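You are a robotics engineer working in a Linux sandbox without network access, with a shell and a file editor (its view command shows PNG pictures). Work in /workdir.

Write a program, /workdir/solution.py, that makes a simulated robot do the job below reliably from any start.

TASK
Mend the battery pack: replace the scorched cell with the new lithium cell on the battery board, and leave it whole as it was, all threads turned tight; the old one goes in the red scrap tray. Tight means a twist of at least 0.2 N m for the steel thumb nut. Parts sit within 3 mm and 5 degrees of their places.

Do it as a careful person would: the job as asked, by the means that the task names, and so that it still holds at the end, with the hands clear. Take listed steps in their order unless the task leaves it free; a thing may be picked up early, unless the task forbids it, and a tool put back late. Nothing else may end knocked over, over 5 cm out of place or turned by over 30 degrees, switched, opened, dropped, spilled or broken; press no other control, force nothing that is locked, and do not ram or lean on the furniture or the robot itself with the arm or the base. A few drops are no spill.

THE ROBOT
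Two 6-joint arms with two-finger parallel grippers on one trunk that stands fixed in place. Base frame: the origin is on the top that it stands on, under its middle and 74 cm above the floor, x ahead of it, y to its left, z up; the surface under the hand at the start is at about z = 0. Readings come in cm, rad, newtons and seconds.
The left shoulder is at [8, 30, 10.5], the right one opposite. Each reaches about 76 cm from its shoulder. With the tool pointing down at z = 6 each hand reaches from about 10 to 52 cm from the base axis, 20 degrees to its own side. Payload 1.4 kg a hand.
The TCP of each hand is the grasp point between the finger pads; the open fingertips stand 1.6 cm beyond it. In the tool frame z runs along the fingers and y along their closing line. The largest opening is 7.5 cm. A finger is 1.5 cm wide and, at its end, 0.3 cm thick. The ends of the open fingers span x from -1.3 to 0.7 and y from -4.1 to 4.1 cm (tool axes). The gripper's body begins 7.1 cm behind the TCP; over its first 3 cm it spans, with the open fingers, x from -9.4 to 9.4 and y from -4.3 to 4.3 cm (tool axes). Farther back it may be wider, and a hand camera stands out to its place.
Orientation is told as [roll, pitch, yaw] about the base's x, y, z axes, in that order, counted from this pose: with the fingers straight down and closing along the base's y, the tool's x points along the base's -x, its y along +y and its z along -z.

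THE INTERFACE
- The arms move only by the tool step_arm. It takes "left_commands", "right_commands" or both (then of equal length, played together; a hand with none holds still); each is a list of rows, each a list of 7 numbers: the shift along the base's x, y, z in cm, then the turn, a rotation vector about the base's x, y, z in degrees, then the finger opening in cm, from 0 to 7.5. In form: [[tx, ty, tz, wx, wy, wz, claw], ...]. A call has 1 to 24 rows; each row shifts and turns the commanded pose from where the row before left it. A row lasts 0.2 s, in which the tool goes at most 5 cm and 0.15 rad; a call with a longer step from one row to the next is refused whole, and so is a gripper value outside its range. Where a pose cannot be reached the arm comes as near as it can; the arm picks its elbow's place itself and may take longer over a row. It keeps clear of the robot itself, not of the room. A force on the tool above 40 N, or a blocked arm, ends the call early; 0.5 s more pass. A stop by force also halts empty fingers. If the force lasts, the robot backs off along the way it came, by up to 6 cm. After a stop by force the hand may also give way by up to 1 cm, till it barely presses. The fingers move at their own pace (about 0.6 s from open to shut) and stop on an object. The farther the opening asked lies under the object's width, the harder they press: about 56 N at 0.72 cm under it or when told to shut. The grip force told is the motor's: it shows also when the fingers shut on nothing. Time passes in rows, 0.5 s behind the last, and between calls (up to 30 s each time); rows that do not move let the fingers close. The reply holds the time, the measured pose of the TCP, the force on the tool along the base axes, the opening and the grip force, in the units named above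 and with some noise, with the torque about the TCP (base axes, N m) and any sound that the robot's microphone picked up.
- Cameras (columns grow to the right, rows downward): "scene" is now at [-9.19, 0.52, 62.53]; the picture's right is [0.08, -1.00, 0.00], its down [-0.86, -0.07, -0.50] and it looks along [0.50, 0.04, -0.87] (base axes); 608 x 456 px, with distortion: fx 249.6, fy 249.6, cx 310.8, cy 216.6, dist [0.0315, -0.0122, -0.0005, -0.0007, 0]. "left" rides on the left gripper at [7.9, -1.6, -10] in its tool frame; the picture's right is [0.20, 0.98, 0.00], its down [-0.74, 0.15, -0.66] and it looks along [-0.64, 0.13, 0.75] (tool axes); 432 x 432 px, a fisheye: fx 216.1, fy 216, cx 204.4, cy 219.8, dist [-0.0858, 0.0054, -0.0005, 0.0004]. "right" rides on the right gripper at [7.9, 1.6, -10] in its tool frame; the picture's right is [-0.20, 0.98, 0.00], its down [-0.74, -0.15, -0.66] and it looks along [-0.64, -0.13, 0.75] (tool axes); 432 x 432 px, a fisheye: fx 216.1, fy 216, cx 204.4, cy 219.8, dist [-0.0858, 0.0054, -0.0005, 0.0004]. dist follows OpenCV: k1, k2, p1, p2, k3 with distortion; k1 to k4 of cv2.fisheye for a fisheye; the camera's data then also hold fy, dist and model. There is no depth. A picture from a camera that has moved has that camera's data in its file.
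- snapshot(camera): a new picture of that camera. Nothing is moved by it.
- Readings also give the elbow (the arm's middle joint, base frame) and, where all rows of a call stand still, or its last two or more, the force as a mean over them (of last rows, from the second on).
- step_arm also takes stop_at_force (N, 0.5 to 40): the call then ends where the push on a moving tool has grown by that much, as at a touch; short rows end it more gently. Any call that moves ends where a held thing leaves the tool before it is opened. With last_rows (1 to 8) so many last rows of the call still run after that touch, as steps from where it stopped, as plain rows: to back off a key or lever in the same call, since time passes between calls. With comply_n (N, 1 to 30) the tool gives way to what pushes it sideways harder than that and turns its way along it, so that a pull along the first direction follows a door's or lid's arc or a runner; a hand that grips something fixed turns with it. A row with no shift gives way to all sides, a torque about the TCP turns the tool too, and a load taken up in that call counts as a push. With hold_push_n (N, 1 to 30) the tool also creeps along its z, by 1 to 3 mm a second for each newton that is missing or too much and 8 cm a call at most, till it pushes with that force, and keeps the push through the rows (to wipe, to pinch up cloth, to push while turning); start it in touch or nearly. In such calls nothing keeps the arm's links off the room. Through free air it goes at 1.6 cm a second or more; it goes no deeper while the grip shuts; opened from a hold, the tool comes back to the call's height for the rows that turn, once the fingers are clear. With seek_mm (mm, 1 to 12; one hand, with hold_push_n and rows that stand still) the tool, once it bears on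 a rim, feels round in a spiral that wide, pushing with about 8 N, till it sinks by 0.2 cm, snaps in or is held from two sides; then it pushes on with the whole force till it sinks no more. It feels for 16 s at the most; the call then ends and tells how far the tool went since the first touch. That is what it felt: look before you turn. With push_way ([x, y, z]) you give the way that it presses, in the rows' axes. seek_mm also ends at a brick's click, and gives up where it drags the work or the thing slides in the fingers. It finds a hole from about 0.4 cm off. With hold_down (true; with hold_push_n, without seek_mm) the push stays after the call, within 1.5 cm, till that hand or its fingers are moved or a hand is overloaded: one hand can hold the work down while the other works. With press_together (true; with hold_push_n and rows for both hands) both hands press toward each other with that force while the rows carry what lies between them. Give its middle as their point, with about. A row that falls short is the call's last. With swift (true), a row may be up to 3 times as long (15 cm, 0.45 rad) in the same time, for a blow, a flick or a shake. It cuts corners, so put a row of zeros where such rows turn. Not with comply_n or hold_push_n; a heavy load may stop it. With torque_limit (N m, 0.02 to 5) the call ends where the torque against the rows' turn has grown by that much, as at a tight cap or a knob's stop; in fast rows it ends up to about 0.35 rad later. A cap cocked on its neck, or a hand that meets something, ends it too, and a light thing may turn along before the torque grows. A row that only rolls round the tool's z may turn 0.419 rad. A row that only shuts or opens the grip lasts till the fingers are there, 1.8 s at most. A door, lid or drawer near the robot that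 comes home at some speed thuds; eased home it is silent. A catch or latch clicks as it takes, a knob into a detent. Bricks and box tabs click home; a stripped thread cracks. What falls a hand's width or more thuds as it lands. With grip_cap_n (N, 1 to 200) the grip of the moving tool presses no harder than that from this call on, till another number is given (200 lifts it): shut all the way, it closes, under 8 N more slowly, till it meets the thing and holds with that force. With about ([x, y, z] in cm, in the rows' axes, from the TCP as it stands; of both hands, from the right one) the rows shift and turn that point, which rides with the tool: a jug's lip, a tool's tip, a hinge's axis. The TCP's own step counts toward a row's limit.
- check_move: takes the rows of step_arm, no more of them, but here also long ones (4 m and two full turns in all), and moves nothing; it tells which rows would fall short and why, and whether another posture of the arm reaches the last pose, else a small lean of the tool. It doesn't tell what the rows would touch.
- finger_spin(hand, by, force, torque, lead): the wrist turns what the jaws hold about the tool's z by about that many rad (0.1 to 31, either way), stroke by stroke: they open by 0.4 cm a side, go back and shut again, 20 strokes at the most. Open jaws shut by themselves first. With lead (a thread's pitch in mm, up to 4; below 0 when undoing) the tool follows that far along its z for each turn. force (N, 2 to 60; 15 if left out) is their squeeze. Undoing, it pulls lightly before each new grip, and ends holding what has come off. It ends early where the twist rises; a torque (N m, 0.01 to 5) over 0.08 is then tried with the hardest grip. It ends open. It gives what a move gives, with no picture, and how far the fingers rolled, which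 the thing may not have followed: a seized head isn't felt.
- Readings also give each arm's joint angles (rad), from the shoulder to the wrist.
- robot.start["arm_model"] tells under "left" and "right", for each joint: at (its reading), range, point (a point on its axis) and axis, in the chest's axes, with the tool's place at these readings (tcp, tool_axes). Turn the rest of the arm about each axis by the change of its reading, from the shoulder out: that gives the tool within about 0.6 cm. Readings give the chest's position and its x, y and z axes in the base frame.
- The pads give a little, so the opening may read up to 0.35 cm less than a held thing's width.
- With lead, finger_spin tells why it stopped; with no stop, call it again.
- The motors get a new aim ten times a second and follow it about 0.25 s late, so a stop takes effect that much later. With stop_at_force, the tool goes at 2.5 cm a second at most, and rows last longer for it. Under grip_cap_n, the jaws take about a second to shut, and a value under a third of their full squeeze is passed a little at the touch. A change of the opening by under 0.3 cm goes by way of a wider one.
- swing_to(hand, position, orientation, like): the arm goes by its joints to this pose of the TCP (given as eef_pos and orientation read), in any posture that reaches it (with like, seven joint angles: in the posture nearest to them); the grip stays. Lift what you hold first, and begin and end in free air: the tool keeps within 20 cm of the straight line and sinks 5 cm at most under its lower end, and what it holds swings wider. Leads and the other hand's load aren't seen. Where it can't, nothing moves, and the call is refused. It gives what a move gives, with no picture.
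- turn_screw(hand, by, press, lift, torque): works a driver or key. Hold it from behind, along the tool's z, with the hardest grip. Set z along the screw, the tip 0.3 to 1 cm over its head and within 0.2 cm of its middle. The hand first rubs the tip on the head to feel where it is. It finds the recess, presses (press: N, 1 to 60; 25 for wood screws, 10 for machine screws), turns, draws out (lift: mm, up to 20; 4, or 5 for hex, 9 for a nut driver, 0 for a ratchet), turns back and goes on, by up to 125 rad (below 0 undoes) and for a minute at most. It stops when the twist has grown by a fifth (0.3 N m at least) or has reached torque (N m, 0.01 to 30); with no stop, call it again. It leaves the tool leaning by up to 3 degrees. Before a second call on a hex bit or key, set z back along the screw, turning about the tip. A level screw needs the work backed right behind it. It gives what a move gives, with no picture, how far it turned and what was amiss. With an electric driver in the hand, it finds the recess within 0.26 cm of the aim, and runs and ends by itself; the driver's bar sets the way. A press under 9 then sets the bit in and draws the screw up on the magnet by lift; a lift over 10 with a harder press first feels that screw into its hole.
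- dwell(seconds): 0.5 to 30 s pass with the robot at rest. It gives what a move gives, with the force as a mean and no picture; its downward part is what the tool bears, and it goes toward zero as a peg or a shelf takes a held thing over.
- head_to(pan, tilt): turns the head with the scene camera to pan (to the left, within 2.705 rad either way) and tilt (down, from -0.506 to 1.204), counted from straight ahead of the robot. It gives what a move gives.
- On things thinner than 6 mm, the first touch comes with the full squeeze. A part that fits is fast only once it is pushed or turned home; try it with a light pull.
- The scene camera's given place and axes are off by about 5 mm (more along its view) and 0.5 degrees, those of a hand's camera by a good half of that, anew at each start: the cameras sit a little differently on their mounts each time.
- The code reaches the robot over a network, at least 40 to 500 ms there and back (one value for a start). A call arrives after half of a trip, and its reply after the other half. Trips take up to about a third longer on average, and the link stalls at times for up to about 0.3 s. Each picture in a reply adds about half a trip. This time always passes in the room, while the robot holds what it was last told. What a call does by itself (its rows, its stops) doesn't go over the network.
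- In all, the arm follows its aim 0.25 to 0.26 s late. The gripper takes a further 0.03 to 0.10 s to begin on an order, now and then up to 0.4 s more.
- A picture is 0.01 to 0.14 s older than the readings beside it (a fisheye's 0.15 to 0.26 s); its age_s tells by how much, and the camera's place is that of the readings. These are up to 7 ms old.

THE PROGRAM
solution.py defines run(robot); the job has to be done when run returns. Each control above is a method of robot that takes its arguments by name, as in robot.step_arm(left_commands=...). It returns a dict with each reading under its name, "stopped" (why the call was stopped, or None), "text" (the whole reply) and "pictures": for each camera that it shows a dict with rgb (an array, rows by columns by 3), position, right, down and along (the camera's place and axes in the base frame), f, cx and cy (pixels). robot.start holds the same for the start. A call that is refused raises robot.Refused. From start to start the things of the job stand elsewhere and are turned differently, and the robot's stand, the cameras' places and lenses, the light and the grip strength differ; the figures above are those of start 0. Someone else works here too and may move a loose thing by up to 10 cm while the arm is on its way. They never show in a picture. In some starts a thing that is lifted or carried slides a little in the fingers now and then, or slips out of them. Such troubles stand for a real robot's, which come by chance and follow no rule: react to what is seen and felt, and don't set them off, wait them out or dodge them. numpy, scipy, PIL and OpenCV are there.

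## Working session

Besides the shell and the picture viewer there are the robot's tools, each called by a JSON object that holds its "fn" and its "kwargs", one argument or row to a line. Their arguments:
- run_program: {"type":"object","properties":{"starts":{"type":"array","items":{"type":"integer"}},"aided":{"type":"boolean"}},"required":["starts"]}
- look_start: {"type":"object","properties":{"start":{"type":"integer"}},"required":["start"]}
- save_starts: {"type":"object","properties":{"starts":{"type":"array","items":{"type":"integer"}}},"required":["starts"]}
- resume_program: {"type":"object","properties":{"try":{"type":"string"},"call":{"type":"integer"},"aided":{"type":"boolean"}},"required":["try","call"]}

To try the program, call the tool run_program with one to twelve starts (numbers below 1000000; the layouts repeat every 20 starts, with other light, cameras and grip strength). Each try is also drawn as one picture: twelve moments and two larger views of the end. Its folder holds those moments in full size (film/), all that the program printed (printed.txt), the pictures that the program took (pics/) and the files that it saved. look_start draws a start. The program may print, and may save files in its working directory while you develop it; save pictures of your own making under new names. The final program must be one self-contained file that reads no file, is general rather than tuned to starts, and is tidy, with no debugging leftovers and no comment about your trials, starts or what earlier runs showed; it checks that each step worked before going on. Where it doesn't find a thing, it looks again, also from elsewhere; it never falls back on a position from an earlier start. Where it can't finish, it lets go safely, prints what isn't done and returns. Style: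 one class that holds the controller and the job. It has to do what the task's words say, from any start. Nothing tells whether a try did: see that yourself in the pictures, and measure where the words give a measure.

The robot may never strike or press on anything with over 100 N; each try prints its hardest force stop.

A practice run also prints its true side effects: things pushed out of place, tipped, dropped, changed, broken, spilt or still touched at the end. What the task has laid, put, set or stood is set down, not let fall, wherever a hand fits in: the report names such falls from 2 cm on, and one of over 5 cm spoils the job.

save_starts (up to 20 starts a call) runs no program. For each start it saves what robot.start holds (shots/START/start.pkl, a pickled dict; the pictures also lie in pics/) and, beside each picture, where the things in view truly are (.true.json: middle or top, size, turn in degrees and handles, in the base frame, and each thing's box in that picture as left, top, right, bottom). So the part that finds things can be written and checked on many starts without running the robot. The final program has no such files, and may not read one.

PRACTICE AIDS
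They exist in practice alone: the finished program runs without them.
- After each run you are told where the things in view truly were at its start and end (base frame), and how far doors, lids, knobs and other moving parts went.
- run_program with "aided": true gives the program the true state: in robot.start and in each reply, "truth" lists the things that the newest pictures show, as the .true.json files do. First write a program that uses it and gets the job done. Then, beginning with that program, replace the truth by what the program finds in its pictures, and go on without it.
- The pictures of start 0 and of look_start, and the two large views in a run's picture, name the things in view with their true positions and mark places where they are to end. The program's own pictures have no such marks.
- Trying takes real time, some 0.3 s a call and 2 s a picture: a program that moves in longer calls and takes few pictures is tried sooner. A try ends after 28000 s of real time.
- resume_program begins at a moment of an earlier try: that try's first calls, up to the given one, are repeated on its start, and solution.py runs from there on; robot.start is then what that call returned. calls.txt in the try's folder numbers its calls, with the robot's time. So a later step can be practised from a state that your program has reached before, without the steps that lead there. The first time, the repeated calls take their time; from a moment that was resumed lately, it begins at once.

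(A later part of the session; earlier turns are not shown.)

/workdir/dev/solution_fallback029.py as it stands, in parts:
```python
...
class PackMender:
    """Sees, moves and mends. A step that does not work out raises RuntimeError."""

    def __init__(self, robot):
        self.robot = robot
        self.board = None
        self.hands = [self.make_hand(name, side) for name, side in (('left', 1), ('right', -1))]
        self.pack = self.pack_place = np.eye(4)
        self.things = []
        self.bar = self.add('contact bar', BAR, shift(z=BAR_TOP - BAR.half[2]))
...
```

{"fn": "run_program", "kwargs": {
  "starts": [66,67,68,69,70,71,72,73,74,75,76,77],
  "aided": true
}}

```text
start 66: the program ran to its end; ended at 881 s after 572 calls; force stops 0; side effects: pk cell2 on the floor; picture: runs/030_start66/film.png
truly, at the start (base frame, cm): lithium cell middle [32.0, 5.6, 5.5], turned -90.0 degrees; lithium cell middle [32.0, 3.2, 5.5], turned -90.0 degrees; lithium cell middle [27.7, -15.4, 4.3], turned -80.0 degrees; lithium cell middle [32.0, -1.6, 5.5], turned -90.0 degrees; contact bar middle [32.0, 2.0, 9.2], turned -90.0 degrees; steel thumb nut middle [32.0, 8.8, 10.4], turned -90.0 degrees; steel thumb nut middle [32.0, -4.8, 10.4], turned -90.0 degrees; scorched cell middle [32.0, 0.8, 5.5], turned -90.0 degrees; scrap top [33.0, 26.0, 1.4], turned -90.0 degrees; red scrap tray middle [33.0, 26.0, 2.4], turned -90.0 degrees; cell holder middle [32.0, 2.0, 5.8], turned -90.0 degrees; battery board middle [35.0, 2.0, 1.3], turned -90.0 degrees; battery leaflet middle [65.8, 3.3, 13.3], turned -92.0 degrees
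truly, at the end (base frame, cm): lithium cell middle [32.0, 5.6, 5.5], turned -90.0 degrees; lithium cell middle [32.0, 3.2, 5.5], turned -90.0 degrees; lithium cell middle [32.0, -1.6, 5.5], turned -90.0 degrees; contact bar middle [32.0, 2.0, 9.2], turned -90.0 degrees; steel thumb nut middle [32.0, 8.8, 10.4], turned -90.0 degrees; steel thumb nut middle [32.0, -4.8, 10.4], turned -90.0 degrees; scorched cell middle [32.0, 0.8, 5.5], turned -90.0 degrees; scrap top [33.0, 26.0, 1.4], turned -90.0 degrees; red scrap tray middle [33.0, 26.0, 2.4], turned -90.0 degrees; cell holder middle [32.0, 2.0, 5.8], turned -90.0 degrees; battery board middle [35.0, 2.0, 1.3], turned -90.0 degrees; battery leaflet middle [65.8, 3.3, 13.3], turned -92.0 degrees
EXC KeyError('gave up')

start 67: the program ran to its end; ended at 1086 s after 597 calls; force stops 0; side effects: none; picture: runs/030_start67/film.png
truly, at the start (base frame, cm): lithium cell middle [32.0, 0.6, 5.5], turned -90.0 degrees; lithium cell middle [32.0, -1.8, 5.5], turned -90.0 degrees; lithium cell middle [30.6, -30.7, 4.3], turned 12.0 degrees; lithium cell middle [32.0, -6.6, 5.5], turned -90.0 degrees; contact bar middle [32.0, -3.0, 9.2], turned -90.0 degrees; steel thumb nut middle [32.0, 3.8, 10.4], turned -90.0 degrees; steel thumb nut middle [32.0, -9.8, 10.4], turned -90.0 degrees; scorched cell middle [32.0, -4.2, 5.5], turned -90.0 degrees; scrap top [33.0, 21.0, 1.4], turned -90.0 degrees; red scrap tray middle [33.0, 21.0, 2.4], turned -90.0 degrees; battery board middle [35.0, -3.0, 1.3], turned -90.0 degrees; cell holder middle [32.0, -3.0, 5.8], turned -90.0 degrees; battery leaflet middle [65.9, -0.2, 13.3], turned -89.0 degrees; blue t-shirt middle [36.7, 70.7, 3.2],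 its own corners (two of the hem, then the upper outer ends) [[34.5, 68.1, 0.1], [35.4, 74.4, 0.1], [34.4, 79.7, 0.1], [40.6, 67.2, 0.1]], the middle of its top edge [37.8, 72.7, 5.8], 18% lying open
truly, at the end (base frame, cm): lithium cell middle [30.7, 0.8, 5.5], turned -84.0 degrees; lithium cell middle [30.9, -1.6, 5.5], turned -84.0 degrees; lithium cell middle [30.6, -30.7, 4.3], turned 12.0 degrees; lithium cell middle [31.5, -6.3, 5.5], turned -84.0 degrees; contact bar middle [41.9, -4.4, 1.5], turned -90.0 degrees; steel thumb nut middle [24.4, 9.5, 1.7], turned -171.0 degrees; steel thumb nut middle [28.8, -13.3, 2.0], turned -119.0 degrees; scorched cell middle [33.1, 20.9, 2.3], turned -105.0 degrees; scrap top [33.0, 21.0, 1.4], turned -90.0 degrees; battery board middle [35.0, -3.0, 1.3], turned -90.0 degrees; cell holder middle [31.1, -2.8, 5.8], turned -84.0 degrees; red scrap tray middle [33.0, 21.0, 2.4], turned -90.0 degrees; battery leaflet middle [65.9, -0.2, 13.3], turned -89.0 degrees; blue t-shirt middle [36.7, 70.7, 3.2], its own corners (two of the hem, then the upper outer ends) [[34.5, 68.1, 0.1], [35.4, 74.4, 0.1], [34.4, 79.7, 0.1], [40.6, 67.2, 0.1]], the middle of its top edge [37.8, 72.7, 5.8], 18% lying open
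EXC KeyError('gave up')

start 68: the program ran to its end; ended at 625 s after 390 calls; force stops 0; side effects: pk cell2 on the floor; picture: runs/030_start68/film.png
truly, at the start (base frame, cm): lithium cell middle [32.0, -4.4, 5.5], turned -90.0 degrees; lithium cell middle [32.0, -6.8, 5.5], turned -90.0 degrees; lithium cell middle [34.0, 4.3, 4.3], turned -70.0 degrees; lithium cell middle [32.0, -11.6, 5.5], turned -90.0 degrees; contact bar middle [32.0, -8.0, 9.2], turned -90.0 degrees; steel thumb nut middle [32.0, -1.2, 10.4], turned -90.0 degrees; steel thumb nut middle [32.0, -14.8, 10.4], turned -90.0 degrees; scorched cell middle [32.0, -9.2, 5.5], turned -90.0 degrees; scrap top [33.0, 16.0, 1.4], turned -90.0 degrees; red scrap tray middle [33.0, 16.0, 2.4], turned -90.0 degrees; battery board middle [35.0, -8.0, 1.3], turned -90.0 degrees; cell holder middle [32.0, -8.0, 5.8], turned -90.0 degrees; battery leaflet middle [65.8, -7.3, 13.3], turned -91.0 degrees; blue t-shirt middle [36.7, 65.7, 3.2], its own corners (two of the hem, then the upper outer ends) [[34.5, 63.1, 0.1], [35.4, 69.4, 0.1], [34.4, 74.7, 0.1], [40.6, 62.2, 0.1]], the middle of its top edge [37.8, 67.7, 5.8], 18% lying open
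truly, at the end (base frame, cm): lithium cell middle [32.0, -4.4, 5.5], turned -90.0 degrees; lithium cell middle [32.0, -6.8, 5.5], turned -90.0 degrees; lithium cell middle [32.0, -11.6, 5.5], turned -90.0 degrees; contact bar middle [32.0, -8.0, 9.2], turned -90.0 degrees; steel thumb nut middle [32.0, -1.2, 10.4], turned -90.0 degrees; steel thumb nut middle [32.0, -14.8, 10.4], turned -90.0 degrees; scorched cell middle [32.0, -9.2, 5.5], turned -90.0 degrees; scrap top [33.0, 16.0, 1.4], turned -90.0 degrees; red scrap tray middle [33.0, 16.0, 2.4], turned -90.0 degrees; cell holder middle [32.0, -8.0, 5.8], turned -90.0 degrees; battery board middle [35.0, -8.0, 1.3], turned -90.0 degrees; blue t-shirt middle [36.7, 65.7, 3.2], its own corners (two of the hem, then the upper outer ends) [[34.5, 63.1, 0.1], [35.4, 69.4, 0.1], [34.4, 74.7, 0.1], [40.6, 62.2, 0.1]], the middle of its top edge [37.8, 67.7, 5.8], 18% lying open; battery leaflet middle [65.8, -7.3, 13.3], turned -91.0 degrees
EXC KeyError('gave up')

start 69: the program ran to its end; ended at 1205 s after 741 calls; force stops 1, the hardest at 40 N; side effects: pk cell2 on the floor; picture: runs/030_start69/film.png
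truly, at the start (base frame, cm): lithium cell middle [27.0, 5.6, 5.5], turned -90.0 degrees; lithium cell middle [27.0, 3.2, 5.5], turned -90.0 degrees; lithium cell middle [17.1, -17.5, 4.3], turned -125.0 degrees; lithium cell middle [27.0, -1.6, 5.5], turned -90.0 degrees; contact bar middle [27.0, 2.0, 9.2], turned -90.0 degrees; steel thumb nut middle [27.0, 8.8, 10.4], turned -90.0 degrees; steel thumb nut middle [27.0, -4.8, 10.4], turned -90.0 degrees; scorched cell middle [27.0, 0.8, 5.5], turned -90.0 degrees; scrap top [28.0, 26.0, 1.4], turned -90.0 degrees; red scrap tray middle [28.0, 26.0, 2.4], turned -90.0 degrees; battery leaflet middle [60.1, 6.4, 13.3], turned -88.0 degrees; battery board middle [30.0, 2.0, 1.3], turned -90.0 degrees; cell holder middle [27.0, 2.0, 5.8], turned -90.0 degrees
truly, at the end (base frame, cm): lithium cell middle [25.9, 5.6, 5.5], turned -81.0 degrees; lithium cell middle [26.3, 3.2, 5.5], turned -81.0 degrees; lithium cell middle [27.0, -1.5, 5.5], turned -79.0 degrees; contact bar middle [39.0, 27.5, 1.5], turned -90.0 degrees; steel thumb nut middle [35.0, 8.5, 1.7], turned -132.0 degrees; steel thumb nut middle [19.4, -11.6, 1.7], turned 51.0 degrees; scorched cell middle [28.3, 25.7, 2.3], turned -90.0 degrees; scrap top [28.0, 26.0, 1.4], turned -90.0 degrees; red scrap tray middle [28.0, 26.0, 2.4], turned -90.0 degrees; battery leaflet middle [60.1, 6.4, 13.3], turned -88.0 degrees; battery board middle [30.0, 2.0, 1.3], turned -90.0 degrees; cell holder middle [26.5, 2.0, 5.8], turned -81.0 degrees
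EXC KeyError('gave up')

start 70: the program ran to its end; ended at 1138 s after 746 calls; force stops 0; side effects: none; picture: runs/030_start70/film.png
truly, at the start (base frame, cm): lithium cell middle [32.0, 0.6, 5.5], turned -90.0 degrees; lithium cell middle [32.0, -1.8, 5.5], turned -90.0 degrees; lithium cell middle [25.6, -17.1, 4.3], turned 121.0 degrees; lithium cell middle [32.0, -6.6, 5.5], turned -90.0 degrees; contact bar middle [32.0, -3.0, 9.2], turned -90.0 degrees; steel thumb nut middle [32.0, 3.8, 10.4], turned -90.0 degrees; steel thumb nut middle [32.0, -9.8, 10.4], turned -90.0 degrees; scorched cell middle [32.0, -4.2, 5.5], turned -90.0 degrees; scrap top [33.0, 21.0, 1.4], turned -90.0 degrees; red scrap tray middle [33.0, 21.0, 2.4], turned -90.0 degrees; battery board middle [35.0, -3.0, 1.3], turned -90.0 degrees; cell holder middle [32.0, -3.0, 5.8], turned -90.0 degrees; battery leaflet middle [65.1, -3.8, 13.3], turned -88.0 degrees; blue t-shirt middle [36.7, 70.7, 3.2], its own corners (two of the hem, then the upper outer ends) [[34.5, 68.1, 0.1], [35.4, 74.4, 0.1], [34.4, 79.7, 0.1], [40.6, 67.2, 0.1]], the middle of its top edge [37.8, 72.7, 5.8], 18% lying open
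truly, at the end (base frame, cm): lithium cell middle [32.0, 0.6, 5.5], turned -90.0 degrees; lithium cell middle [32.0, -1.8, 5.5], turned -90.0 degrees; lithium cell middle [10.2, -0.8, 0.9], turned -43.0 degrees; lithium cell middle [32.0, -6.6, 5.5], turned -90.0 degrees; contact bar middle [32.0, -3.0, 9.2], turned -90.0 degrees; steel thumb nut middle [32.0, 3.8, 10.4], turned -90.0 degrees; steel thumb nut middle [32.0, -9.8, 10.4], turned -90.0 degrees; scorched cell middle [32.0, -4.2, 5.5], turned -90.0 degrees; scrap top [33.0, 21.0, 1.4], turned -90.0 degrees; red scrap tray middle [33.0, 21.0, 2.4], turned -90.0 degrees; cell holder middle [32.0, -3.0, 5.8], turned -90.0 degrees; battery board middle [35.0, -3.0, 1.3], turned -90.0 degrees; battery leaflet middle [65.1, -3.8, 13.3], turned -88.0 degrees; blue t-shirt middle [36.7, 70.7, 3.2], its own corners (two of the hem, then the upper outer ends) [[34.5, 68.1, 0.1], [35.4, 74.4, 0.1], [34.4, 79.7, 0.1], [40.6, 67.2, 0.1]], the middle of its top edge [37.8, 72.7, 5.8], 18% lying open
EXC KeyError('gave up')

start 71: the program ran to its end; ended at 2006 s after 775 calls; force stops 0; side effects: none; picture: runs/030_start71/film.png
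truly, at the start (base frame, cm): lithium cell middle [27.0, -9.4, 5.5], turned -90.0 degrees; lithium cell middle [27.0, -11.8, 5.5], turned -90.0 degrees; lithium cell middle [22.9, -32.7, 4.3], turned 142.0 degrees; lithium cell middle [27.0, -16.6, 5.5], turned -90.0 degrees; contact bar middle [27.0, -13.0, 9.2], turned -90.0 degrees; steel thumb nut middle [27.0, -6.2, 10.4], turned -90.0 degrees; steel thumb nut middle [27.0, -19.8, 10.4], turned -90.0 degrees; scorched cell middle [27.0, -14.2, 5.5], turned -90.0 degrees; scrap top [29.5, 3.3, 1.4], turned -11.0 degrees; battery board middle [30.0, -13.0, 1.3], turned -90.0 degrees; cell holder middle [27.0, -13.0, 5.8], turned -90.0 degrees; battery leaflet middle [61.1, -14.8, 13.3], turned -89.0 degrees; red scrap tray middle [29.5, 3.3, 2.4], turned -11.0 degrees; blue t-shirt middle [31.7, 60.7, 3.2], its own corners (two of the hem, then the upper outer ends) [[29.5, 58.1, 0.1], [30.4, 64.4, 0.1], [29.4, 69.7, 0.1], [35.6, 57.2, 0.1]], the middle of its top edge [32.8, 62.7, 5.8], 18% lying open
truly, at the end (base frame, cm): lithium cell middle [27.3, -9.3, 5.5], turned -91.0 degrees; lithium cell middle [27.2, -11.7, 5.5], turned -91.0 degrees; lithium cell middle [22.9, -32.7, 4.3], turned 142.0 degrees; lithium cell middle [27.1, -16.5, 5.5], turned -91.0 degrees; contact bar middle [40.6, -1.1, 1.5], turned -90.0 degrees; steel thumb nut middle [37.3, -13.3, 1.7], turned -43.0 degrees; steel thumb nut middle [37.1, -20.5, 1.7], turned -57.0 degrees; scorched cell middle [28.9, 3.6, 2.3], turned -135.0 degrees; scrap top [29.5, 3.3, 1.4], turned -11.0 degrees; battery board middle [30.0, -13.0, 1.3], turned -90.0 degrees; cell holder middle [27.2, -12.9, 5.8], turned -91.0 degrees; battery leaflet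 middle [61.1, -14.8, 13.3], turned -89.0 degrees; red scrap tray middle [29.5, 3.3, 2.4], turned -11.0 degrees; blue t-shirt middle [31.7, 60.7, 3.2], its own corners (two of the hem, then the upper outer ends) [[29.5, 58.1, 0.1], [30.4, 64.4, 0.1], [29.4, 69.7, 0.1], [35.6, 57.2, 0.1]], the middle of its top edge [32.8, 62.7, 5.8], 18% lying open

start 72: the program ran to its end; ended at 660 s after 476 calls; force stops 0; side effects: pk cell2 on the floor; picture: runs/030_start72/film.png
truly, at the start (base frame, cm): lithium cell middle [32.0, -4.4, 5.5], turned -90.0 degrees; lithium cell middle [32.0, -6.8, 5.5], turned -90.0 degrees; lithium cell middle [40.1, -9.4, 4.3], turned 145.0 degrees; lithium cell middle [32.0, -11.6, 5.5], turned -90.0 degrees; contact bar middle [32.0, -8.0, 9.2], turned -90.0 degrees; steel thumb nut middle [32.0, -1.2, 10.4], turned -90.0 degrees; steel thumb nut middle [32.0, -14.8, 10.4], turned -90.0 degrees; scorched cell middle [32.0, -9.2, 5.5], turned -90.0 degrees; scrap top [33.0, 16.0, 1.4], turned -90.0 degrees; red scrap tray middle [33.0, 16.0, 2.4], turned -90.0 degrees; battery board middle [35.0, -8.0, 1.3], turned -90.0 degrees; cell holder middle [32.0, -8.0, 5.8], turned -90.0 degrees; battery leaflet middle [65.4, -5.0, 13.3], turned -92.0 degrees; blue t-shirt middle [36.7, 65.7, 3.2], its own corners (two of the hem, then the upper outer ends) [[34.5, 63.1, 0.1], [35.4, 69.4, 0.1], [34.4, 74.7, 0.1], [40.6, 62.2, 0.1]], the middle of its top edge [37.8, 67.7, 5.8], 18% lying open
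truly, at the end (base frame, cm): lithium cell middle [32.0, -4.4, 5.5], turned -90.0 degrees; lithium cell middle [32.0, -6.8, 5.5], turned -90.0 degrees; lithium cell middle [32.0, -11.6, 5.5], turned -90.0 degrees; contact bar middle [32.0, -8.0, 9.2], turned -90.0 degrees; steel thumb nut middle [32.0, -1.2, 10.4], turned -90.0 degrees; steel thumb nut middle [32.0, -14.8, 10.4], turned -90.0 degrees; scorched cell middle [32.0, -9.2, 5.5], turned -90.0 degrees; scrap top [33.0, 16.0, 1.4], turned -90.0 degrees; red scrap tray middle [33.0, 16.0, 2.4], turned -90.0 degrees; cell holder middle [32.0, -8.0, 5.8], turned -90.0 degrees; battery board middle [35.0, -8.0, 1.3], turned -90.0 degrees; blue t-shirt middle [36.7, 65.7, 3.2], its own corners (two of the hem, then the upper outer ends) [[34.5, 63.1, 0.1], [35.4, 69.4, 0.1], [34.4, 74.7, 0.1], [40.6, 62.2, 0.1]], the middle of its top edge [37.8, 67.7, 5.8], 18% lying open; battery leaflet middle [65.4, -5.0, 13.3], turned -92.0 degrees
EXC KeyError('gave up')

start 73: the program ran to its end; ended at 641 s after 360 calls; force stops 0; side effects: pk old was dropped, not set down; picture: runs/030_start73/film.png
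truly, at the start (base frame, cm): lithium cell middle [27.0, -4.4, 5.5], turned -90.0 degrees; lithium cell middle [27.0, -6.8, 5.5], turned -90.0 degrees; lithium cell middle [18.1, -8.7, 4.3], turned 128.0 degrees; lithium cell middle [27.0, -11.6, 5.5], turned -90.0 degrees; contact bar middle [27.0, -8.0, 9.2], turned -90.0 degrees; steel thumb nut middle [27.0, -1.2, 10.4], turned -90.0 degrees; steel thumb nut middle [27.0, -14.8, 10.4], turned -90.0 degrees; scorched cell middle [27.0, -9.2, 5.5], turned -90.0 degrees; scrap top [28.0, 16.0, 1.4], turned -90.0 degrees; red scrap tray middle [28.0, 16.0, 2.4], turned -90.0 degrees; battery board middle [30.0, -8.0, 1.3], turned -90.0 degrees; cell holder middle [27.0, -8.0, 5.8], turned -90.0 degrees; battery leaflet middle [60.8, -5.5, 13.3], turned -88.0 degrees; blue t-shirt middle [31.7, 65.7, 3.2], its own corners (two of the hem, then the upper outer ends) [[29.5, 63.1, 0.1], [30.4, 69.4, 0.1], [29.4, 74.7, 0.1], [35.6, 62.2, 0.1]], the middle of its top edge [32.8, 67.7, 5.8], 18% lying open
truly, at the end (base frame, cm): lithium cell middle [27.2, -4.6, 5.5], turned -88.0 degrees; lithium cell middle [27.3, -7.0, 5.5], turned -88.0 degrees; lithium cell middle [18.1, -8.7, 4.3], turned 128.0 degrees; lithium cell middle [27.5, -11.8, 5.5], turned -88.0 degrees; contact bar middle [19.4, -20.1, 1.5], turned -90.0 degrees; steel thumb nut middle [37.2, -9.7, 1.7], turned -48.0 degrees; steel thumb nut middle [37.1, -17.2, 1.7], turned -62.0 degrees; scorched cell middle [23.5, 7.3, 1.9], turned -140.0 degrees; scrap top [28.0, 16.0, 1.4], turned -90.0 degrees; red scrap tray middle [28.0, 16.0, 2.4], turned -90.0 degrees; battery board middle [30.0, -8.0, 1.3], turned -90.0 degrees; cell holder middle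 [27.3, -8.2, 5.8], turned -88.0 degrees; battery leaflet middle [60.8, -5.5, 13.3], turned -88.0 degrees; blue t-shirt middle [31.7, 65.7, 3.2], its own corners (two of the hem, then the upper outer ends) [[29.5, 63.1, 0.1], [30.4, 69.4, 0.1], [29.4, 74.7, 0.1], [35.6, 62.2, 0.1]], the middle of its top edge [32.8, 67.7, 5.8], 18% lying open
EXC KeyError('gave up')

start 74: the program ran to its end; ended at 344 s after 251 calls; force stops 0; side effects: none; picture: runs/030_start74/film.png
truly, at the start (base frame, cm): lithium cell middle [32.0, -4.4, 5.5], turned -90.0 degrees; lithium cell middle [32.0, -6.8, 5.5], turned -90.0 degrees; lithium cell middle [39.7, -13.9, 4.3], turned -164.0 degrees; lithium cell middle [32.0, -11.6, 5.5], turned -90.0 degrees; contact bar middle [32.0, -8.0, 9.2], turned -90.0 degrees; steel thumb nut middle [32.0, -1.2, 10.4], turned -90.0 degrees; steel thumb nut middle [32.0, -14.8, 10.4], turned -90.0 degrees; scorched cell middle [32.0, -9.2, 5.5], turned -90.0 degrees; scrap top [33.0, 16.0, 1.4], turned -90.0 degrees; red scrap tray middle [33.0, 16.0, 2.4], turned -90.0 degrees; battery board middle [35.0, -8.0, 1.3], turned -90.0 degrees; cell holder middle [32.0, -8.0, 5.8], turned -90.0 degrees; battery leaflet middle [66.4, -6.6, 13.3], turned -89.0 degrees; blue t-shirt middle [36.7, 65.7, 3.2], its own corners (two of the hem, then the upper outer ends) [[34.5, 63.1, 0.1], [35.4, 69.4, 0.1], [34.4, 74.7, 0.1], [40.6, 62.2, 0.1]], the middle of its top edge [37.8, 67.7, 5.8], 18% lying open
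truly, at the end (base frame, cm): lithium cell middle [32.0, -4.4, 5.5], turned -90.0 degrees; lithium cell middle [32.0, -6.8, 5.5], turned -90.0 degrees; lithium cell middle [29.2, -14.0, 3.3], turned 175.0 degrees; lithium cell middle [32.0, -11.6, 5.5], turned -90.0 degrees; contact bar middle [32.0, -8.0, 9.2], turned -90.0 degrees; steel thumb nut middle [32.0, -1.2, 10.4], turned -90.0 degrees; steel thumb nut middle [32.0, -14.8, 10.4], turned -90.0 degrees; scorched cell middle [32.0, -9.2, 5.5], turned -90.0 degrees; scrap top [33.0, 16.0, 1.4], turned -90.0 degrees; red scrap tray middle [33.0, 16.0, 2.4], turned -90.0 degrees; battery board middle [35.0, -8.0, 1.3], turned -90.0 degrees; cell holder middle [32.0, -8.0, 5.8], turned -90.0 degrees; battery leaflet middle [66.4, -6.6, 13.3], turned -89.0 degrees; blue t-shirt middle [36.7, 65.7, 3.2], its own corners (two of the hem, then the upper outer ends) [[34.5, 63.1, 0.1], [35.4, 69.4, 0.1], [34.4, 74.7, 0.1], [40.6, 62.2, 0.1]], the middle of its top edge [37.8, 67.7, 5.8], 18% lying open
EXC KeyError('gave up')

start 75: the program ran to its end; ended at 755 s after 363 calls; force stops 0; side effects: pk old was dropped, not set down; picture: runs/030_start75/film.png
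truly, at the start (base frame, cm): lithium cell middle [32.0, 5.6, 5.5], turned -90.0 degrees; lithium cell middle [32.0, 3.2, 5.5], turned -90.0 degrees; lithium cell middle [22.3, -21.7, 4.3], turned -46.0 degrees; lithium cell middle [32.0, -1.6, 5.5], turned -90.0 degrees; contact bar middle [32.0, 2.0, 9.2], turned -90.0 degrees; steel thumb nut middle [32.0, 8.8, 10.4], turned -90.0 degrees; steel thumb nut middle [32.0, -4.8, 10.4], turned -90.0 degrees; scorched cell middle [32.0, 0.8, 5.5], turned -90.0 degrees; scrap top [33.0, 26.0, 1.4], turned -90.0 degrees; red scrap tray middle [33.0, 26.0, 2.4], turned -90.0 degrees; cell holder middle [32.0, 2.0, 5.8], turned -90.0 degrees; battery board middle [35.0, 2.0, 1.3], turned -90.0 degrees; battery leaflet middle [65.2, 1.8, 13.3], turned -88.0 degrees
truly, at the end (base frame, cm): lithium cell middle [30.2, 5.7, 5.5], turned -79.0 degrees; lithium cell middle [30.7, 3.3, 5.5], turned -79.0 degrees; lithium cell middle [22.3, -21.7, 4.3], turned -46.0 degrees; lithium cell middle [31.5, -1.4, 5.5], turned -79.0 degrees; contact bar middle [43.8, 21.3, 1.5], turned -90.0 degrees; steel thumb nut middle [24.2, 15.6, 1.7], turned 55.0 degrees; steel thumb nut middle [24.3, -13.1, 1.7], turned -128.0 degrees; scorched cell middle [54.2, 9.8, 0.9], turned 7.0 degrees; scrap top [33.0, 26.0, 1.4], turned -90.0 degrees; red scrap tray middle [33.0, 26.0, 2.4], turned -90.0 degrees; cell holder middle [30.9, 2.2, 5.8], turned -79.0 degrees; battery board middle [35.0, 2.0, 1.3], turned -90.0 degrees; battery leaflet middle [65.2, 1.8, 13.3], turned -88.0 degrees
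EXC KeyError('gave up')

start 76: the program ran to its end; ended at 1456 s after 1111 calls; force stops 0; side effects: none; picture: runs/030_start76/film.png
truly, at the start (base frame, cm): lithium cell middle [27.0, -9.4, 5.5], turned -90.0 degrees; lithium cell middle [27.0, -11.8, 5.5], turned -90.0 degrees; lithium cell middle [26.7, -27.9, 4.3], turned 100.0 degrees; lithium cell middle [27.0, -16.6, 5.5], turned -90.0 degrees; contact bar middle [27.0, -13.0, 9.2], turned -90.0 degrees; steel thumb nut middle [27.0, -6.2, 10.4], turned -90.0 degrees; steel thumb nut middle [27.0, -19.8, 10.4], turned -90.0 degrees; scorched cell middle [27.0, -14.2, 5.5], turned -90.0 degrees; scrap top [28.0, 11.0, 1.4], turned -90.0 degrees; battery board middle [30.0, -13.0, 1.3], turned -90.0 degrees; cell holder middle [27.0, -13.0, 5.8], turned -90.0 degrees; red scrap tray middle [28.0, 11.0, 2.4], turned -90.0 degrees; battery leaflet middle [60.5, -8.9, 13.3], turned -93.0 degrees; blue t-shirt middle [31.7, 60.7, 3.2], its own corners (two of the hem, then the upper outer ends) [[29.5, 58.1, 0.1], [30.4, 64.4, 0.1], [29.4, 69.7, 0.1], [35.6, 57.2, 0.1]], the middle of its top edge [32.8, 62.7, 5.8], 18% lying open
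truly, at the end (base frame, cm): lithium cell middle [27.0, -9.4, 5.5], turned -90.0 degrees; lithium cell middle [27.0, -11.8, 5.5], turned -90.0 degrees; lithium cell middle [17.8, -11.8, 4.3], turned -11.0 degrees; lithium cell middle [27.0, -16.6, 5.5], turned -90.0 degrees; contact bar middle [27.0, -13.0, 9.2], turned -90.0 degrees; steel thumb nut middle [27.0, -6.2, 10.4], turned -90.0 degrees; steel thumb nut middle [27.0, -19.8, 10.4], turned -90.0 degrees; scorched cell middle [27.0, -14.2, 5.5], turned -90.0 degrees; scrap top [28.0, 11.0, 1.4], turned -90.0 degrees; battery board middle [30.0, -13.0, 1.3], turned -90.0 degrees; cell holder middle [27.0, -13.0, 5.8], turned -90.0 degrees; red scrap tray middle [28.0, 11.0, 2.4], turned -90.0 degrees; battery leaflet middle [60.5, -8.9, 13.3], turned -93.0 degrees; blue t-shirt middle [31.7, 60.7, 3.2], its own corners (two of the hem, then the upper outer ends) [[29.5, 58.1, 0.1], [30.4, 64.4, 0.1], [29.4, 69.7, 0.1], [35.6, 57.2, 0.1]], the middle of its top edge [32.8, 62.7, 5.8], 18% lying open

start 77: the program ran to its end; ended at 698 s after 387 calls; force stops 0; side effects: none; picture: runs/030_start77/film.png
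truly, at the start (base frame, cm): lithium cell middle [32.0, -4.4, 5.5], turned -90.0 degrees; lithium cell middle [32.0, -6.8, 5.5], turned -90.0 degrees; lithium cell middle [21.3, -9.7, 4.3], turned -17.0 degrees; lithium cell middle [32.0, -11.6, 5.5], turned -90.0 degrees; contact bar middle [32.0, -8.0, 9.2], turned -90.0 degrees; steel thumb nut middle [32.0, -1.2, 10.4], turned -90.0 degrees; steel thumb nut middle [32.0, -14.8, 10.4], turned -90.0 degrees; scorched cell middle [32.0, -9.2, 5.5], turned -90.0 degrees; scrap top [33.0, 16.0, 1.4], turned -90.0 degrees; red scrap tray middle [33.0, 16.0, 2.4], turned -90.0 degrees; battery board middle [35.0, -8.0, 1.3], turned -90.0 degrees; cell holder middle [32.0, -8.0, 5.8], turned -90.0 degrees; battery leaflet middle [65.6, -6.3, 13.3], turned -92.0 degrees; blue t-shirt middle [36.7, 65.7, 3.2], its own corners (two of the hem, then the upper outer ends) [[34.5, 63.1, 0.1], [35.4, 69.4, 0.1], [34.4, 74.7, 0.1], [40.6, 62.2, 0.1]], the middle of its top edge [37.8, 67.7, 5.8], 18% lying open
truly, at the end (base frame, cm): lithium cell middle [32.1, -4.4, 5.5], turned -91.0 degrees; lithium cell middle [32.1, -6.8, 5.5], turned -91.0 degrees; lithium cell middle [21.3, -9.7, 4.3], turned -17.0 degrees; lithium cell middle [32.0, -11.6, 5.5], turned -91.0 degrees; contact bar middle [37.8, -9.0, 1.5], turned -90.0 degrees; steel thumb nut middle [24.4, -23.0, 1.7], turned -132.0 degrees; steel thumb nut middle [36.5, -39.4, 1.7], turned -120.0 degrees; scorched cell middle [35.3, 17.8, 2.3], turned -18.0 degrees; scrap top [33.0, 16.0, 1.4], turned -90.0 degrees; red scrap tray middle [33.0, 16.0, 2.4], turned -90.0 degrees; battery board middle [35.0, -8.0, 1.3], turned -90.0 degrees; cell holder middle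 [32.0, -8.0, 5.8], turned -91.0 degrees; battery leaflet middle [65.6, -6.3, 13.3], turned -92.0 degrees; blue t-shirt middle [36.7, 65.7, 3.2], its own corners (two of the hem, then the upper outer ends) [[34.5, 63.1, 0.1], [35.4, 69.4, 0.1], [34.4, 74.7, 0.1], [40.6, 62.2, 0.1]], the middle of its top edge [37.8, 67.7, 5.8], 18% lying open
EXC KeyError('gave up')
```

```bash
cd /workdir; for d in runs/030_start*; do echo "== $d"; grep -E "^(DROPPING|SOUGHT|TROUBLE|GAVEUP|RECOVERED|HANDOVER|HANDED|TIP)" $d/log.txt | sed 's/RuntimeError//' | cut -c1-150 | awk '{ if ($0==p) next; p=$0; print }' | tail -22; done | cut -c1-140 | head -150
```

```text
== runs/030_start66
TROUBLE cycle_newcell ('the new cell slipped out of the fingers') # 99 t 146.7
SOUGHT new cell [-14.3   -1.36   1.62] tilt [-56.4   5.6] FLIP yaw 21.6 ERR [-0.    0.04  0.12] true yaw -46.0 tilt 101 in 11
SOUGHT new cell [12.04 13.69  1.9 ] tilt [ 0.2 57.3] yaw 39.1 ERR [ 0.04 -0.01 -0.  ] true yaw -90.0 tilt 90 in 6
RECOVERED new cell
DROPPING new cell at [-9.73  1.4  10.12]
TROUBLE cycle_newcell ('the new cell slipped out of the fingers') # 196 t 286.2
SOUGHT new cell [-14.42  -1.63   0.9 ] tilt [-55.4 -14.6] yaw 174.1 ERR [-0.02 -0.33 -0.6 ] true yaw -33.0 tilt 100 in 11
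TROUBLE cycle_newcell ('the new cell slipped out of the fingers') # 219 t 322.4
SOUGHT new cell [-14.67  -1.58   1.47] tilt [-52. -23.] FLIP yaw 6.5 ERR [-0.07  0.12  0.07] true yaw 8.0 tilt 100 in 11
SOUGHT new cell [11.85 13.88  1.9 ] tilt [ 0.2 57.3] yaw 97.8 ERR [ 0.05 -0.02  0.  ] true yaw 89.0 tilt 90 in 6
SOUGHT new cell [-8.95  0.31  4.25] tilt [0. 0.] yaw 6.4 ERR [ 0.05  0.01 -0.05] true yaw 86.0 tilt 0 in 16
RECOVERED new cell
DROPPING new cell at [-4.83  0.39 17.61]
TROUBLE cycle_newcell ('the new cell slipped out of the fingers') # 321 t 480.7
SOUGHT new cell [-13.51  -0.99   1.75] tilt [-54.8  -6.2] FLIP yaw 40.5 ERR [-0.01  0.11  0.15] true yaw -46.0 tilt 103 in 11
SOUGHT new cell [12.77 13.41  1.9 ] tilt [ -0.8 -57.3] yaw -51.8 ERR [ 0.07  0.11 -0.  ] true yaw 89.0 tilt 90 in 7
TROUBLE cycle_newcell ('the new cell is not to be seen') # 420 t 648.5
TROUBLE cycle_newcell ('the new cell is not to be seen') # 458 t 705.5
TROUBLE cycle_newcell ('the new cell is not to be seen') # 496 t 763.3
TROUBLE cycle_newcell ('the new cell is not to be seen') # 534 t 822.6
TROUBLE cycle_newcell ('the new cell is not to be seen') # 572 t 880.9
GAVEUP cycle the new cell is not to be seen
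== runs/030_start67
HANDED right [-5.44  4.55 24.55] tilt [  0.1 -55.4] yaw 0.1 F [array([ 1. , -0.7, -0.5]), array([2.4, 0.9, 0.3])]
RECOVERED contact bar
DROPPING scorched cell at [-0.35  9.57 18.27]
TROUBLE scrap ('the scorched cell slipped out of the fingers') # 342 t 668.4
SOUGHT scorched cell [-5.42 15.33  1.9 ] tilt [-35.1  45.3] yaw 179.6 ERR [-0.02  0.13  0.  ] true yaw -52.0 tilt 90 in 35
DROPPING contact bar at [ 9.86 -2.39  6.25]
TROUBLE cycle_contactbar ('the contact bar slipped out of the fingers') # 405 t 769.3
SOUGHT contact bar [ 9.33 -2.3   1.5 ] tilt [ 0. -0.] yaw 0.3 ERR [ 0.03  0.   -0.  ] true yaw 0.0 tilt 0 in 24
RECOVERED contact bar
DROPPING right nut at [ -4.38 -11.12  11.8 ]
TROUBLE cycle_rightnut ('the right nut slipped out of the fingers') # 459 t 869.9
SOUGHT right nut [ 9.05 -8.67  2.7 ] tilt [0. 0.] yaw 0.0 ERR [12.25  1.63  0.7 ] true yaw -29.0 tilt 34 in 20
TROUBLE cycle_rightnut ('the right nut slipped out of the fingers') # 490 t 917.7
SOUGHT right nut [ 9.04 -8.68  2.7 ] tilt [-0.  0.] yaw 0.1 ERR [12.24  1.62  0.7 ] true yaw -29.0 tilt 34 in 20
TROUBLE cycle_rightnut ('the right nut slipped out of the fingers') # 517 t 959.6
SOUGHT right nut [ 9.04 -8.67  2.7 ] tilt [-0.  0.] yaw 0.0 ERR [12.24  1.63  0.7 ] true yaw -29.0 tilt 34 in 20
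TROUBLE cycle_rightnut ('the right nut could not be lifted') # 546 t 1004.6
SOUGHT right nut [ 9.04 -8.64  2.7 ] tilt [ 0. -0.] yaw -0.0 ERR [12.24  1.66  0.7 ] true yaw -29.0 tilt 34 in 20
TROUBLE cycle_rightnut ('the right nut slipped out of the fingers') # 570 t 1043.9
SOUGHT right nut [ 9.03 -8.64  2.7 ] tilt [-0. -0.] yaw 0.0 ERR [12.23  1.66  0.7 ] true yaw -29.0 tilt 34 in 20
TROUBLE cycle_rightnut ('the right nut could not be lifted') # 597 t 1085.7
GAVEUP cycle the right nut could not be lifted
== runs/030_start68
DROPPING new cell at [ 1.02  6.91 19.18]
TROUBLE cycle_newcell ('the new cell slipped out of the fingers') # 25 t 40.3
SOUGHT new cell [1.78 9.25 4.8 ] tilt [ 0. -0.] yaw 0.0 ERR [-0.12  0.15 -0.1 ] true yaw 26.0 tilt 0 in 13
RECOVERED new cell
DROPPING new cell at [-2.43 -1.77 17.6 ]
TROUBLE cycle_newcell ('the new cell slipped out of the fingers') # 97 t 152.0
SOUGHT new cell [-4.08 -1.08  3.22] tilt [-51.3   0.3] FLIP yaw -34.3 ERR [0.12 0.02 0.02] true yaw 66.0 tilt 117 in 12
SOUGHT new cell [12.19 -6.16  1.9 ] tilt [-40.8 -40.2] yaw -76.2 ERR [-0.01 -0.06  0.  ] true yaw 44.0 tilt 90 in 10
SOUGHT new cell [-9.02 -0.22  4.25] tilt [0. 0.] yaw 4.7 ERR [-0.02 -0.02 -0.05] true yaw 49.0 tilt 0 in 13
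RECOVERED new cell
DROPPING new cell at [-3.72 -1.63 17.56]
TROUBLE cycle_newcell ('the new cell slipped out of the fingers') # 198 t 315.1
TROUBLE cycle_newcell ('the new cell is not to be seen') # 238 t 379.9
TROUBLE cycle_newcell ('the new cell is not to be seen') # 276 t 441.2
TROUBLE cycle_newcell ('the new cell is not to be seen') # 314 t 502.7
TROUBLE cycle_newcell ('the new cell is not to be seen') # 352 t 563.6
TROUBLE cycle_newcell ('the new cell is not to be seen') # 390 t 624.2
GAVEUP cycle the new cell is not to be seen
== runs/030_start69
TROUBLE scrap ('the scorched cell slipped out of the fingers') # 348 t 600.9
SOUGHT scorched cell [-4.13 14.48  1.9 ] tilt [-52.  24.] yaw 177.6 ERR [ 0.07  0.08 -0.  ] true yaw -25.0 tilt 90 in 33
DROPPING contact bar at [ 5.53 13.51  7.37]
TROUBLE cycle_contactbar ('the contact bar slipped out of the fingers') # 411 t 689.9
SOUGHT contact bar [ 5.1  12.31  3.16] tilt [ -1.  -11.4] yaw -0.1 ERR [0.   0.01 0.06] true yaw 0.0 tilt 12 in 19
RECOVERED contact bar
DROPPING right nut at [-0.77 -8.18 14.2 ]
TROUBLE cycle_rightnut ('the right nut slipped out of the fingers') # 481 t 800.3
SOUGHT right nut [-1.82 -8.48  2.25] tilt [-0.  0.] yaw 0.0 ERR [-0.12  0.02 -0.15] true yaw -85.0 tilt 7 in 10
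RECOVERED right nut
DROPPING new cell at [-3.48 -7.3  18.43]
TROUBLE cycle_newcell ('the new cell slipped out of the fingers') # 532 t 864.7
SOUGHT new cell [ -3.27 -16.66   1.9 ] tilt [-21.5 -53.1] yaw -124.1 ERR [0.03 0.04 0.  ] true yaw 68.0 tilt 90 in 25
TROUBLE cycle_newcell ('the right arm was stopped on its way') # 559 t 908.4
TROUBLE cycle_newcell ('the new cell could not be lifted') # 574 t 930.7
SOUGHT new cell [ -3.85 -16.38   1.9 ] tilt [-13.7 -55.6] yaw -122.3 ERR [ 0.05  0.02 -0.  ] true yaw 76.0 tilt 90 in 25
TROUBLE cycle_newcell ('the new cell could not be lifted') # 602 t 977.2
SOUGHT new cell [ -3.46 -16.52   1.9 ] tilt [ -0.4 -57.3] yaw -22.8 ERR [ 0.04  0.08 -0.  ] true yaw -90.0 tilt 90 in 25
TROUBLE cycle_newcell ('the new cell could not be lifted') # 628 t 1023.1
SOUGHT new cell [ -4.85 -16.56   1.9 ] tilt [ -0.1 -57.3] yaw -66.6 ERR [0.05 0.04 0.  ] true yaw -90.0 tilt 90 in 25
TROUBLE cycle_newcell ('the new cell is not to be seen') # 741 t 1204.3
GAVEUP cycle the new cell is not to be seen
== runs/030_start70
SOUGHT new cell [-8.23  0.08  4.12] tilt [-0.2  0.1] yaw 11.1 ERR [ 0.07  0.08 -0.18] true yaw 34.0 tilt 0 in 12
RECOVERED new cell
DROPPING new cell at [-9.49 -1.38 10.5 ]
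TROUBLE cycle_newcell ('the new cell slipped out of the fingers') # 404 t 598.3
SOUGHT new cell [-9.13 -0.77  4.25] tilt [-0. -0.] yaw 6.1 ERR [ 0.07  0.03 -0.05] true yaw 33.0 tilt 0 in 12
RECOVERED new cell
DROPPING new cell at [-3.17 -1.71 17.75]
TROUBLE cycle_newcell ('the new cell slipped out of the fingers') # 454 t 671.5
SOUGHT new cell [-3.35 -0.52  4.8 ] tilt [ 0. -0.] yaw 0.6 ERR [ 0.05  0.08 -0.1 ] true yaw 48.0 tilt 0 in 12
RECOVERED new cell
DROPPING new cell at [-8.11 -1.36 12.61]
TROUBLE cycle_newcell ('the new cell slipped out of the fingers') # 501 t 739.7
SOUGHT new cell [-9.12 -0.37  4.25] tilt [ 0. -0.] yaw -6.5 ERR [ 0.08  0.03 -0.05] true yaw -72.0 tilt 0 in 12
RECOVERED new cell
DROPPING new cell at [-9.64 -1.14 10.35]
TROUBLE cycle_newcell ('the new cell slipped out of the fingers') # 552 t 813.9
TROUBLE cycle_newcell ('the new cell is not to be seen') # 593 t 882.1
TROUBLE cycle_newcell ('the new cell is not to be seen') # 631 t 945.7
TROUBLE cycle_newcell ('the new cell is not to be seen') # 670 t 1010.5
TROUBLE cycle_newcell ('the new cell is not to be seen') # 708 t 1073.9
TROUBLE cycle_newcell ('the new cell is not to be seen') # 746 t 1137.4
GAVEUP cycle the new cell is not to be seen
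== runs/030_start71
HANDOVER right [13.43 11.95  4.29] tilt [0.  0.2] yaw -0.2
HANDED right [-0.53 13.66 24.89] tilt [  0.2 -55.4] yaw 0.1 F [array([ 1.9, -1. ,  0.6]), array([0.7, 1.3, 0.2])]
RECOVERED contact bar
DROPPING scorched cell at [ 0.37  2.37 16.72]
TROUBLE scrap ('the scorched cell slipped out of the fingers') # 320 t 557.4
SOUGHT scorched cell [-13.15   6.29   0.9 ] tilt [-55.1  15.8] yaw 155.2 ERR [ 0.05  0.59 -0.7 ] true yaw 44.0 tilt 103 in 21
TROUBLE scrap ('the scorched cell slipped out of the fingers') # 354 t 605.5
SOUGHT scorched cell [-14.5    3.07   0.9 ] tilt [-54.6  17.4] yaw 92.6 ERR [-0.    0.47 -0.6 ] true yaw -32.0 tilt 100 in 20
DROPPING contact bar at [6.56 4.87 9.12]
TROUBLE cycle_contactbar ('the contact bar slipped out of the fingers') # 418 t 697.6
TROUBLE cycle_contactbar ('the contact bar is not to be seen') # 590 t 1391.0
TROUBLE cycle_contactbar ('the contact bar is not to be seen') # 719 t 1902.9
SOUGHT contact bar [7.33 6.24 3.19] tilt [ -2.6 -12.4] yaw -2.0 ERR [ 0.13  0.04 -0.11] true yaw -1.0 tilt 13 in 19
RECOVERED contact bar
== runs/030_start72
SOUGHT new cell [11.92 -5.72  1.9 ] tilt [ 1.4 57.3] yaw 83.5 ERR [ 0.12 -0.02  0.  ] true yaw 89.0 tilt 90 in 10
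RECOVERED new cell
DROPPING new cell at [-9.93 -1.2  10.16]
TROUBLE cycle_newcell ('the new cell slipped out of the fingers') # 137 t 200.0
SOUGHT new cell [-9.39 -0.73  4.29] tilt [-0.3 -0.1] yaw 0.9 ERR [-0.09 -0.13 -0.01] true yaw 71.0 tilt 0 in 10
RECOVERED new cell
DROPPING new cell at [-8.57 -1.14 12.23]
TROUBLE cycle_newcell ('the new cell slipped out of the fingers') # 187 t 262.0
SOUGHT new cell [-9.08 -0.43  4.25] tilt [-0.  0.] yaw -9.4 ERR [ 0.02 -0.03 -0.05] true yaw 73.0 tilt 0 in 10
RECOVERED new cell
DROPPING new cell at [-9.73 -0.98 10.23]
TROUBLE cycle_newcell ('the new cell slipped out of the fingers') # 234 t 321.0
SOUGHT new cell [-9.37 -0.58  4.3 ] tilt [-0.3 -0.3] yaw 0.8 ERR [-0.07 -0.08  0.  ] true yaw 73.0 tilt 0 in 10
RECOVERED new cell
DROPPING new cell at [-3.7  -1.57 17.71]
TROUBLE cycle_newcell ('the new cell slipped out of the fingers') # 283 t 383.3
TROUBLE cycle_newcell ('the new cell is not to be seen') # 324 t 442.2
TROUBLE cycle_newcell ('the new cell is not to be seen') # 362 t 497.5
TROUBLE cycle_newcell ('the new cell is not to be seen') # 400 t 551.3
TROUBLE cycle_newcell ('the new cell is not to be seen') # 438 t 605.5
TROUBLE cycle_newcell ('the new cell is not to be seen') # 476 t 660.1
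GAVEUP cycle the new cell is not to be seen
== runs/030_start73
```

```bash
cd /workdir; for n in 73 74 75 76 77; do d=runs/030_start$n; echo "== $d"; grep -E "^(DROPPING|SOUGHT|TROUBLE|GAVEUP|RECOVERED|HANDOVER|HANDED|TIP)" $d/log.txt | sed 's/RuntimeError//; s/cycle_//' | cut -c1-125 | tail -16; done; echo; grep -hE "^(HANDOVER|HANDED)" -A1 runs/030_start*/log.txt | grep -E "HANDED|ERR" | cut -c1-150
```

```text
== runs/030_start73
HANDOVER right [ -7.52 -12.08   9.52] tilt [-0.7 -0.3] yaw -0.4
HANDED right [ 0.86  8.07 25.19] tilt [ -0.4 -55.5] yaw -0.3 F [array([ 1.5, -0.4,  0. ]), array([-1.8, -0.8, -1. ])]
RECOVERED contact bar
DROPPING scorched cell at [ 0.09  9.58 18.24]
TROUBLE scrap ('the scorched cell slipped out of the fingers') # 331 t 596.8
SOUGHT scorched cell [-3.48 15.4   1.4 ] tilt [-36.5  43.5] yaw 67.6 ERR [ 0.02  0.1  -0.5 ] true yaw -50.0 tilt 90 in 28
TROUBLE scrap ('the scorched cell is out of reach') # 354 t 630.7
TROUBLE scrap ('the scorched cell is out of reach') # 357 t 636.4
TROUBLE scrap ('the scorched cell is out of reach') # 358 t 636.4
TROUBLE scrap ('the scorched cell is out of reach') # 359 t 636.4
TROUBLE scrap ('the scorched cell is out of reach') # 360 t 636.4
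GAVEUP scrap the scorched cell is out of reach
== runs/030_start74
RECOVERED new cell
DROPPING new cell at [-4.92 -1.5  17.44]
TROUBLE newcell ('the new cell slipped out of the fingers') # 124 t 175.5
SOUGHT new cell [-8.48 -3.06  1.9 ] tilt [-45.6 -34.7] yaw -168.3 ERR [ 0.02 -0.06  0.  ] true yaw 37.0 tilt 90 in 10
SOUGHT new cell [12.07 -6.05  1.83] tilt [-40.2 -40.8] yaw 142.9 ERR [ 0.07 -0.05 -0.07] true yaw 44.0 tilt 90 in 9
SOUGHT new cell [-10.05   1.08   4.25] tilt [ 0. -0.] yaw -2.0 ERR [ 0.05 -0.02 -0.05] true yaw 56.0 tilt 0 in 10
RECOVERED new cell
DROPPING new cell at [-3.68 -1.59 17.55]
TROUBLE newcell ('the new cell slipped out of the fingers') # 233 t 316.8
SOUGHT new cell [-2.82 -5.91  3.3 ] tilt [ -5.4 -57. ] yaw -123.7 ERR [-0.02  0.09 -0.  ] true yaw 85.0 tilt 90 in 9
TROUBLE newcell ('the new cell is out of reach') # 245 t 333.3
TROUBLE newcell ('the new cell is out of reach') # 248 t 340.1
TROUBLE newcell ('the new cell is out of reach') # 249 t 340.1
TROUBLE newcell ('the new cell is out of reach') # 250 t 340.1
TROUBLE newcell ('the new cell is out of reach') # 251 t 340.1
GAVEUP cycle the new cell is out of reach
== runs/030_start75
HANDOVER left [11.88 19.62  4.33] tilt [-0.2 -0.3] yaw -0.0
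HANDED left [-4.76 -3.35 24.73] tilt [-1.1 55.5] yaw 1.3 F [array([-1.5,  0.5, -0.8]), array([1.1, 0.8, 0.5])]
RECOVERED contact bar
DROPPING scorched cell at [-0.67  4.51 18.34]
TROUBLE scrap ('the scorched cell slipped out of the fingers') # 339 t 708.7
SOUGHT scorched cell [22.38  7.67  1.  ] tilt [  5.9 -56.9] yaw -32.1 ERR [ 0.18 -0.13  0.1 ] true yaw -83.0 tilt 90 in 26
TROUBLE scrap ('the scorched cell is out of reach') # 357 t 741.9
TROUBLE scrap ('the scorched cell is out of reach') # 360 t 748.7
TROUBLE scrap ('the scorched cell is out of reach') # 361 t 748.7
TROUBLE scrap ('the scorched cell is out of reach') # 362 t 748.7
TROUBLE scrap ('the scorched cell is out of reach') # 363 t 748.7
GAVEUP scrap the scorched cell is out of reach
== runs/030_start76
SOUGHT new cell [-9.06  0.98  4.25] tilt [-0. -0.] yaw -5.5 ERR [ 0.04 -0.02 -0.05] true yaw 12.0 tilt 0 in 10
RECOVERED new cell
DROPPING new cell at [-7.05 -0.51 13.17]
TROUBLE newcell ('the new cell slipped out of the fingers') # 922 t 1198.3
SOUGHT new cell [-9.11  0.98  4.25] tilt [-0. -0.] yaw -7.1 ERR [ 0.09  0.08 -0.05] true yaw 12.0 tilt 0 in 10
RECOVERED new cell
DROPPING new cell at [-9.52  0.36 10.09]
TROUBLE newcell ('the new cell slipped out of the fingers') # 969 t 1255.6
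SOUGHT new cell [-9.96 -3.1   1.9 ] tilt [-10.3 -56.4] FLIP yaw -104.5 ERR [-0.06  0.1  -0.  ] true yaw 80.0 tilt 90 in 14
SOUGHT new cell [11.57 -5.95  1.9 ] tilt [-41.4 -39.6] yaw -148.3 ERR [-0.23 -0.25  0.  ] true yaw 45.0 tilt 90 in 9
SOUGHT new cell [-9.71  2.19  4.27] tilt [-0.2 -0.2] yaw -34.2 ERR [-0.01 -0.01 -0.03] true yaw 79.0 tilt 0 in 10
RECOVERED new cell
DROPPING new cell at [-9.82  0.26  9.84]
TROUBLE newcell ('the new cell slipped out of the fingers') # 1074 t 1400.5
SOUGHT new cell [-9.38  1.01  4.25] tilt [-0. -0.] yaw 6.3 ERR [ 0.02  0.01 -0.05] true yaw 79.0 tilt 0 in 14
RECOVERED new cell
== runs/030_start77
HANDOVER right [10.77 -1.47  3.75] tilt [ 0.1 -0.3] yaw 0.1
HANDED right [-6.17 10.18 25.56] tilt [ -0.7 -55.6] yaw -0.5 F [array([ 0.5, -0.8,  0.1]), array([ 0.9, -0.1, -1.8])]
RECOVERED contact bar
DROPPING scorched cell at [ 0.06 16.97 11.43]
TROUBLE scrap ('the scorched cell slipped out of the fingers') # 333 t 589.7
SOUGHT scorched cell [ 3.41 25.87  2.3 ] tilt [19.7 53.8] yaw 43.1 ERR [0.11 0.07 0.  ] true yaw 72.0 tilt 90 in 25
DROPPING contact bar at [ 5.34 -1.59 11.8 ]
TROUBLE contactbar ('the contact bar slipped out of the fingers') # 369 t 646.7
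SOUGHT contact bar [ 5.9  -1.01  1.5 ] tilt [0. 0.] yaw 0.1 ERR [ 0.1  -0.01  0.  ] true yaw 0.0 tilt 0 in 20
TROUBLE contactbar ('the contact bar is out of reach') # 381 t 674.0
TROUBLE contactbar ('the contact bar is out of reach') # 384 t 693.7
TROUBLE contactbar ('the contact bar is out of reach') # 385 t 693.7
TROUBLE contactbar ('the contact bar is out of reach') # 386 t 693.7
TROUBLE contactbar ('the contact bar is out of reach') # 387 t 693.7
GAVEUP cycle the contact bar is out of reach

HANDED right [-5.44  4.55 24.55] tilt [  0.1 -55.4] yaw 0.1 F [array([ 1. , -0.7, -0.5]), array([2.4, 0.9, 0.3])]
    ERR [0.06 0.15 0.25] true yaw 0.0 tilt 75
HANDED left [ 0.11 -3.89 24.95] tilt [-0.1 55.4] yaw 0.2 F [array([-1.2,  0.9, -1.7]), array([1.2, 1.2, 0.6])]
    ERR [ 0.01 -0.19  0.15] true yaw 1.0 tilt 75
HANDED right [-0.53 13.66 24.89] tilt [  0.2 -55.4] yaw 0.1 F [array([ 1.9, -1. ,  0.6]), array([0.7, 1.3, 0.2])]
    ERR [0.37 0.06 0.69] true yaw -2.0 tilt 75
HANDED right [ 0.86  8.07 25.19] tilt [ -0.4 -55.5] yaw -0.3 F [array([ 1.5, -0.4,  0. ]), array([-1.8, -0.8, -1. ])]
    ERR [0.06 0.27 0.19] true yaw 2.0 tilt 75
HANDED left [-4.76 -3.35 24.73] tilt [-1.1 55.5] yaw 1.3 F [array([-1.5,  0.5, -0.8]), array([1.1, 0.8, 0.5])]
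    ERR [ 0.14 -0.05  0.23] true yaw 2.0 tilt 75
HANDED right [-6.17 10.18 25.56] tilt [ -0.7 -55.6] yaw -0.5 F [array([ 0.5, -0.8,  0.1]), array([ 0.9, -0.1, -1.8])]
    ERR [0.03 0.38 0.36] true yaw 1.0 tilt 75
```

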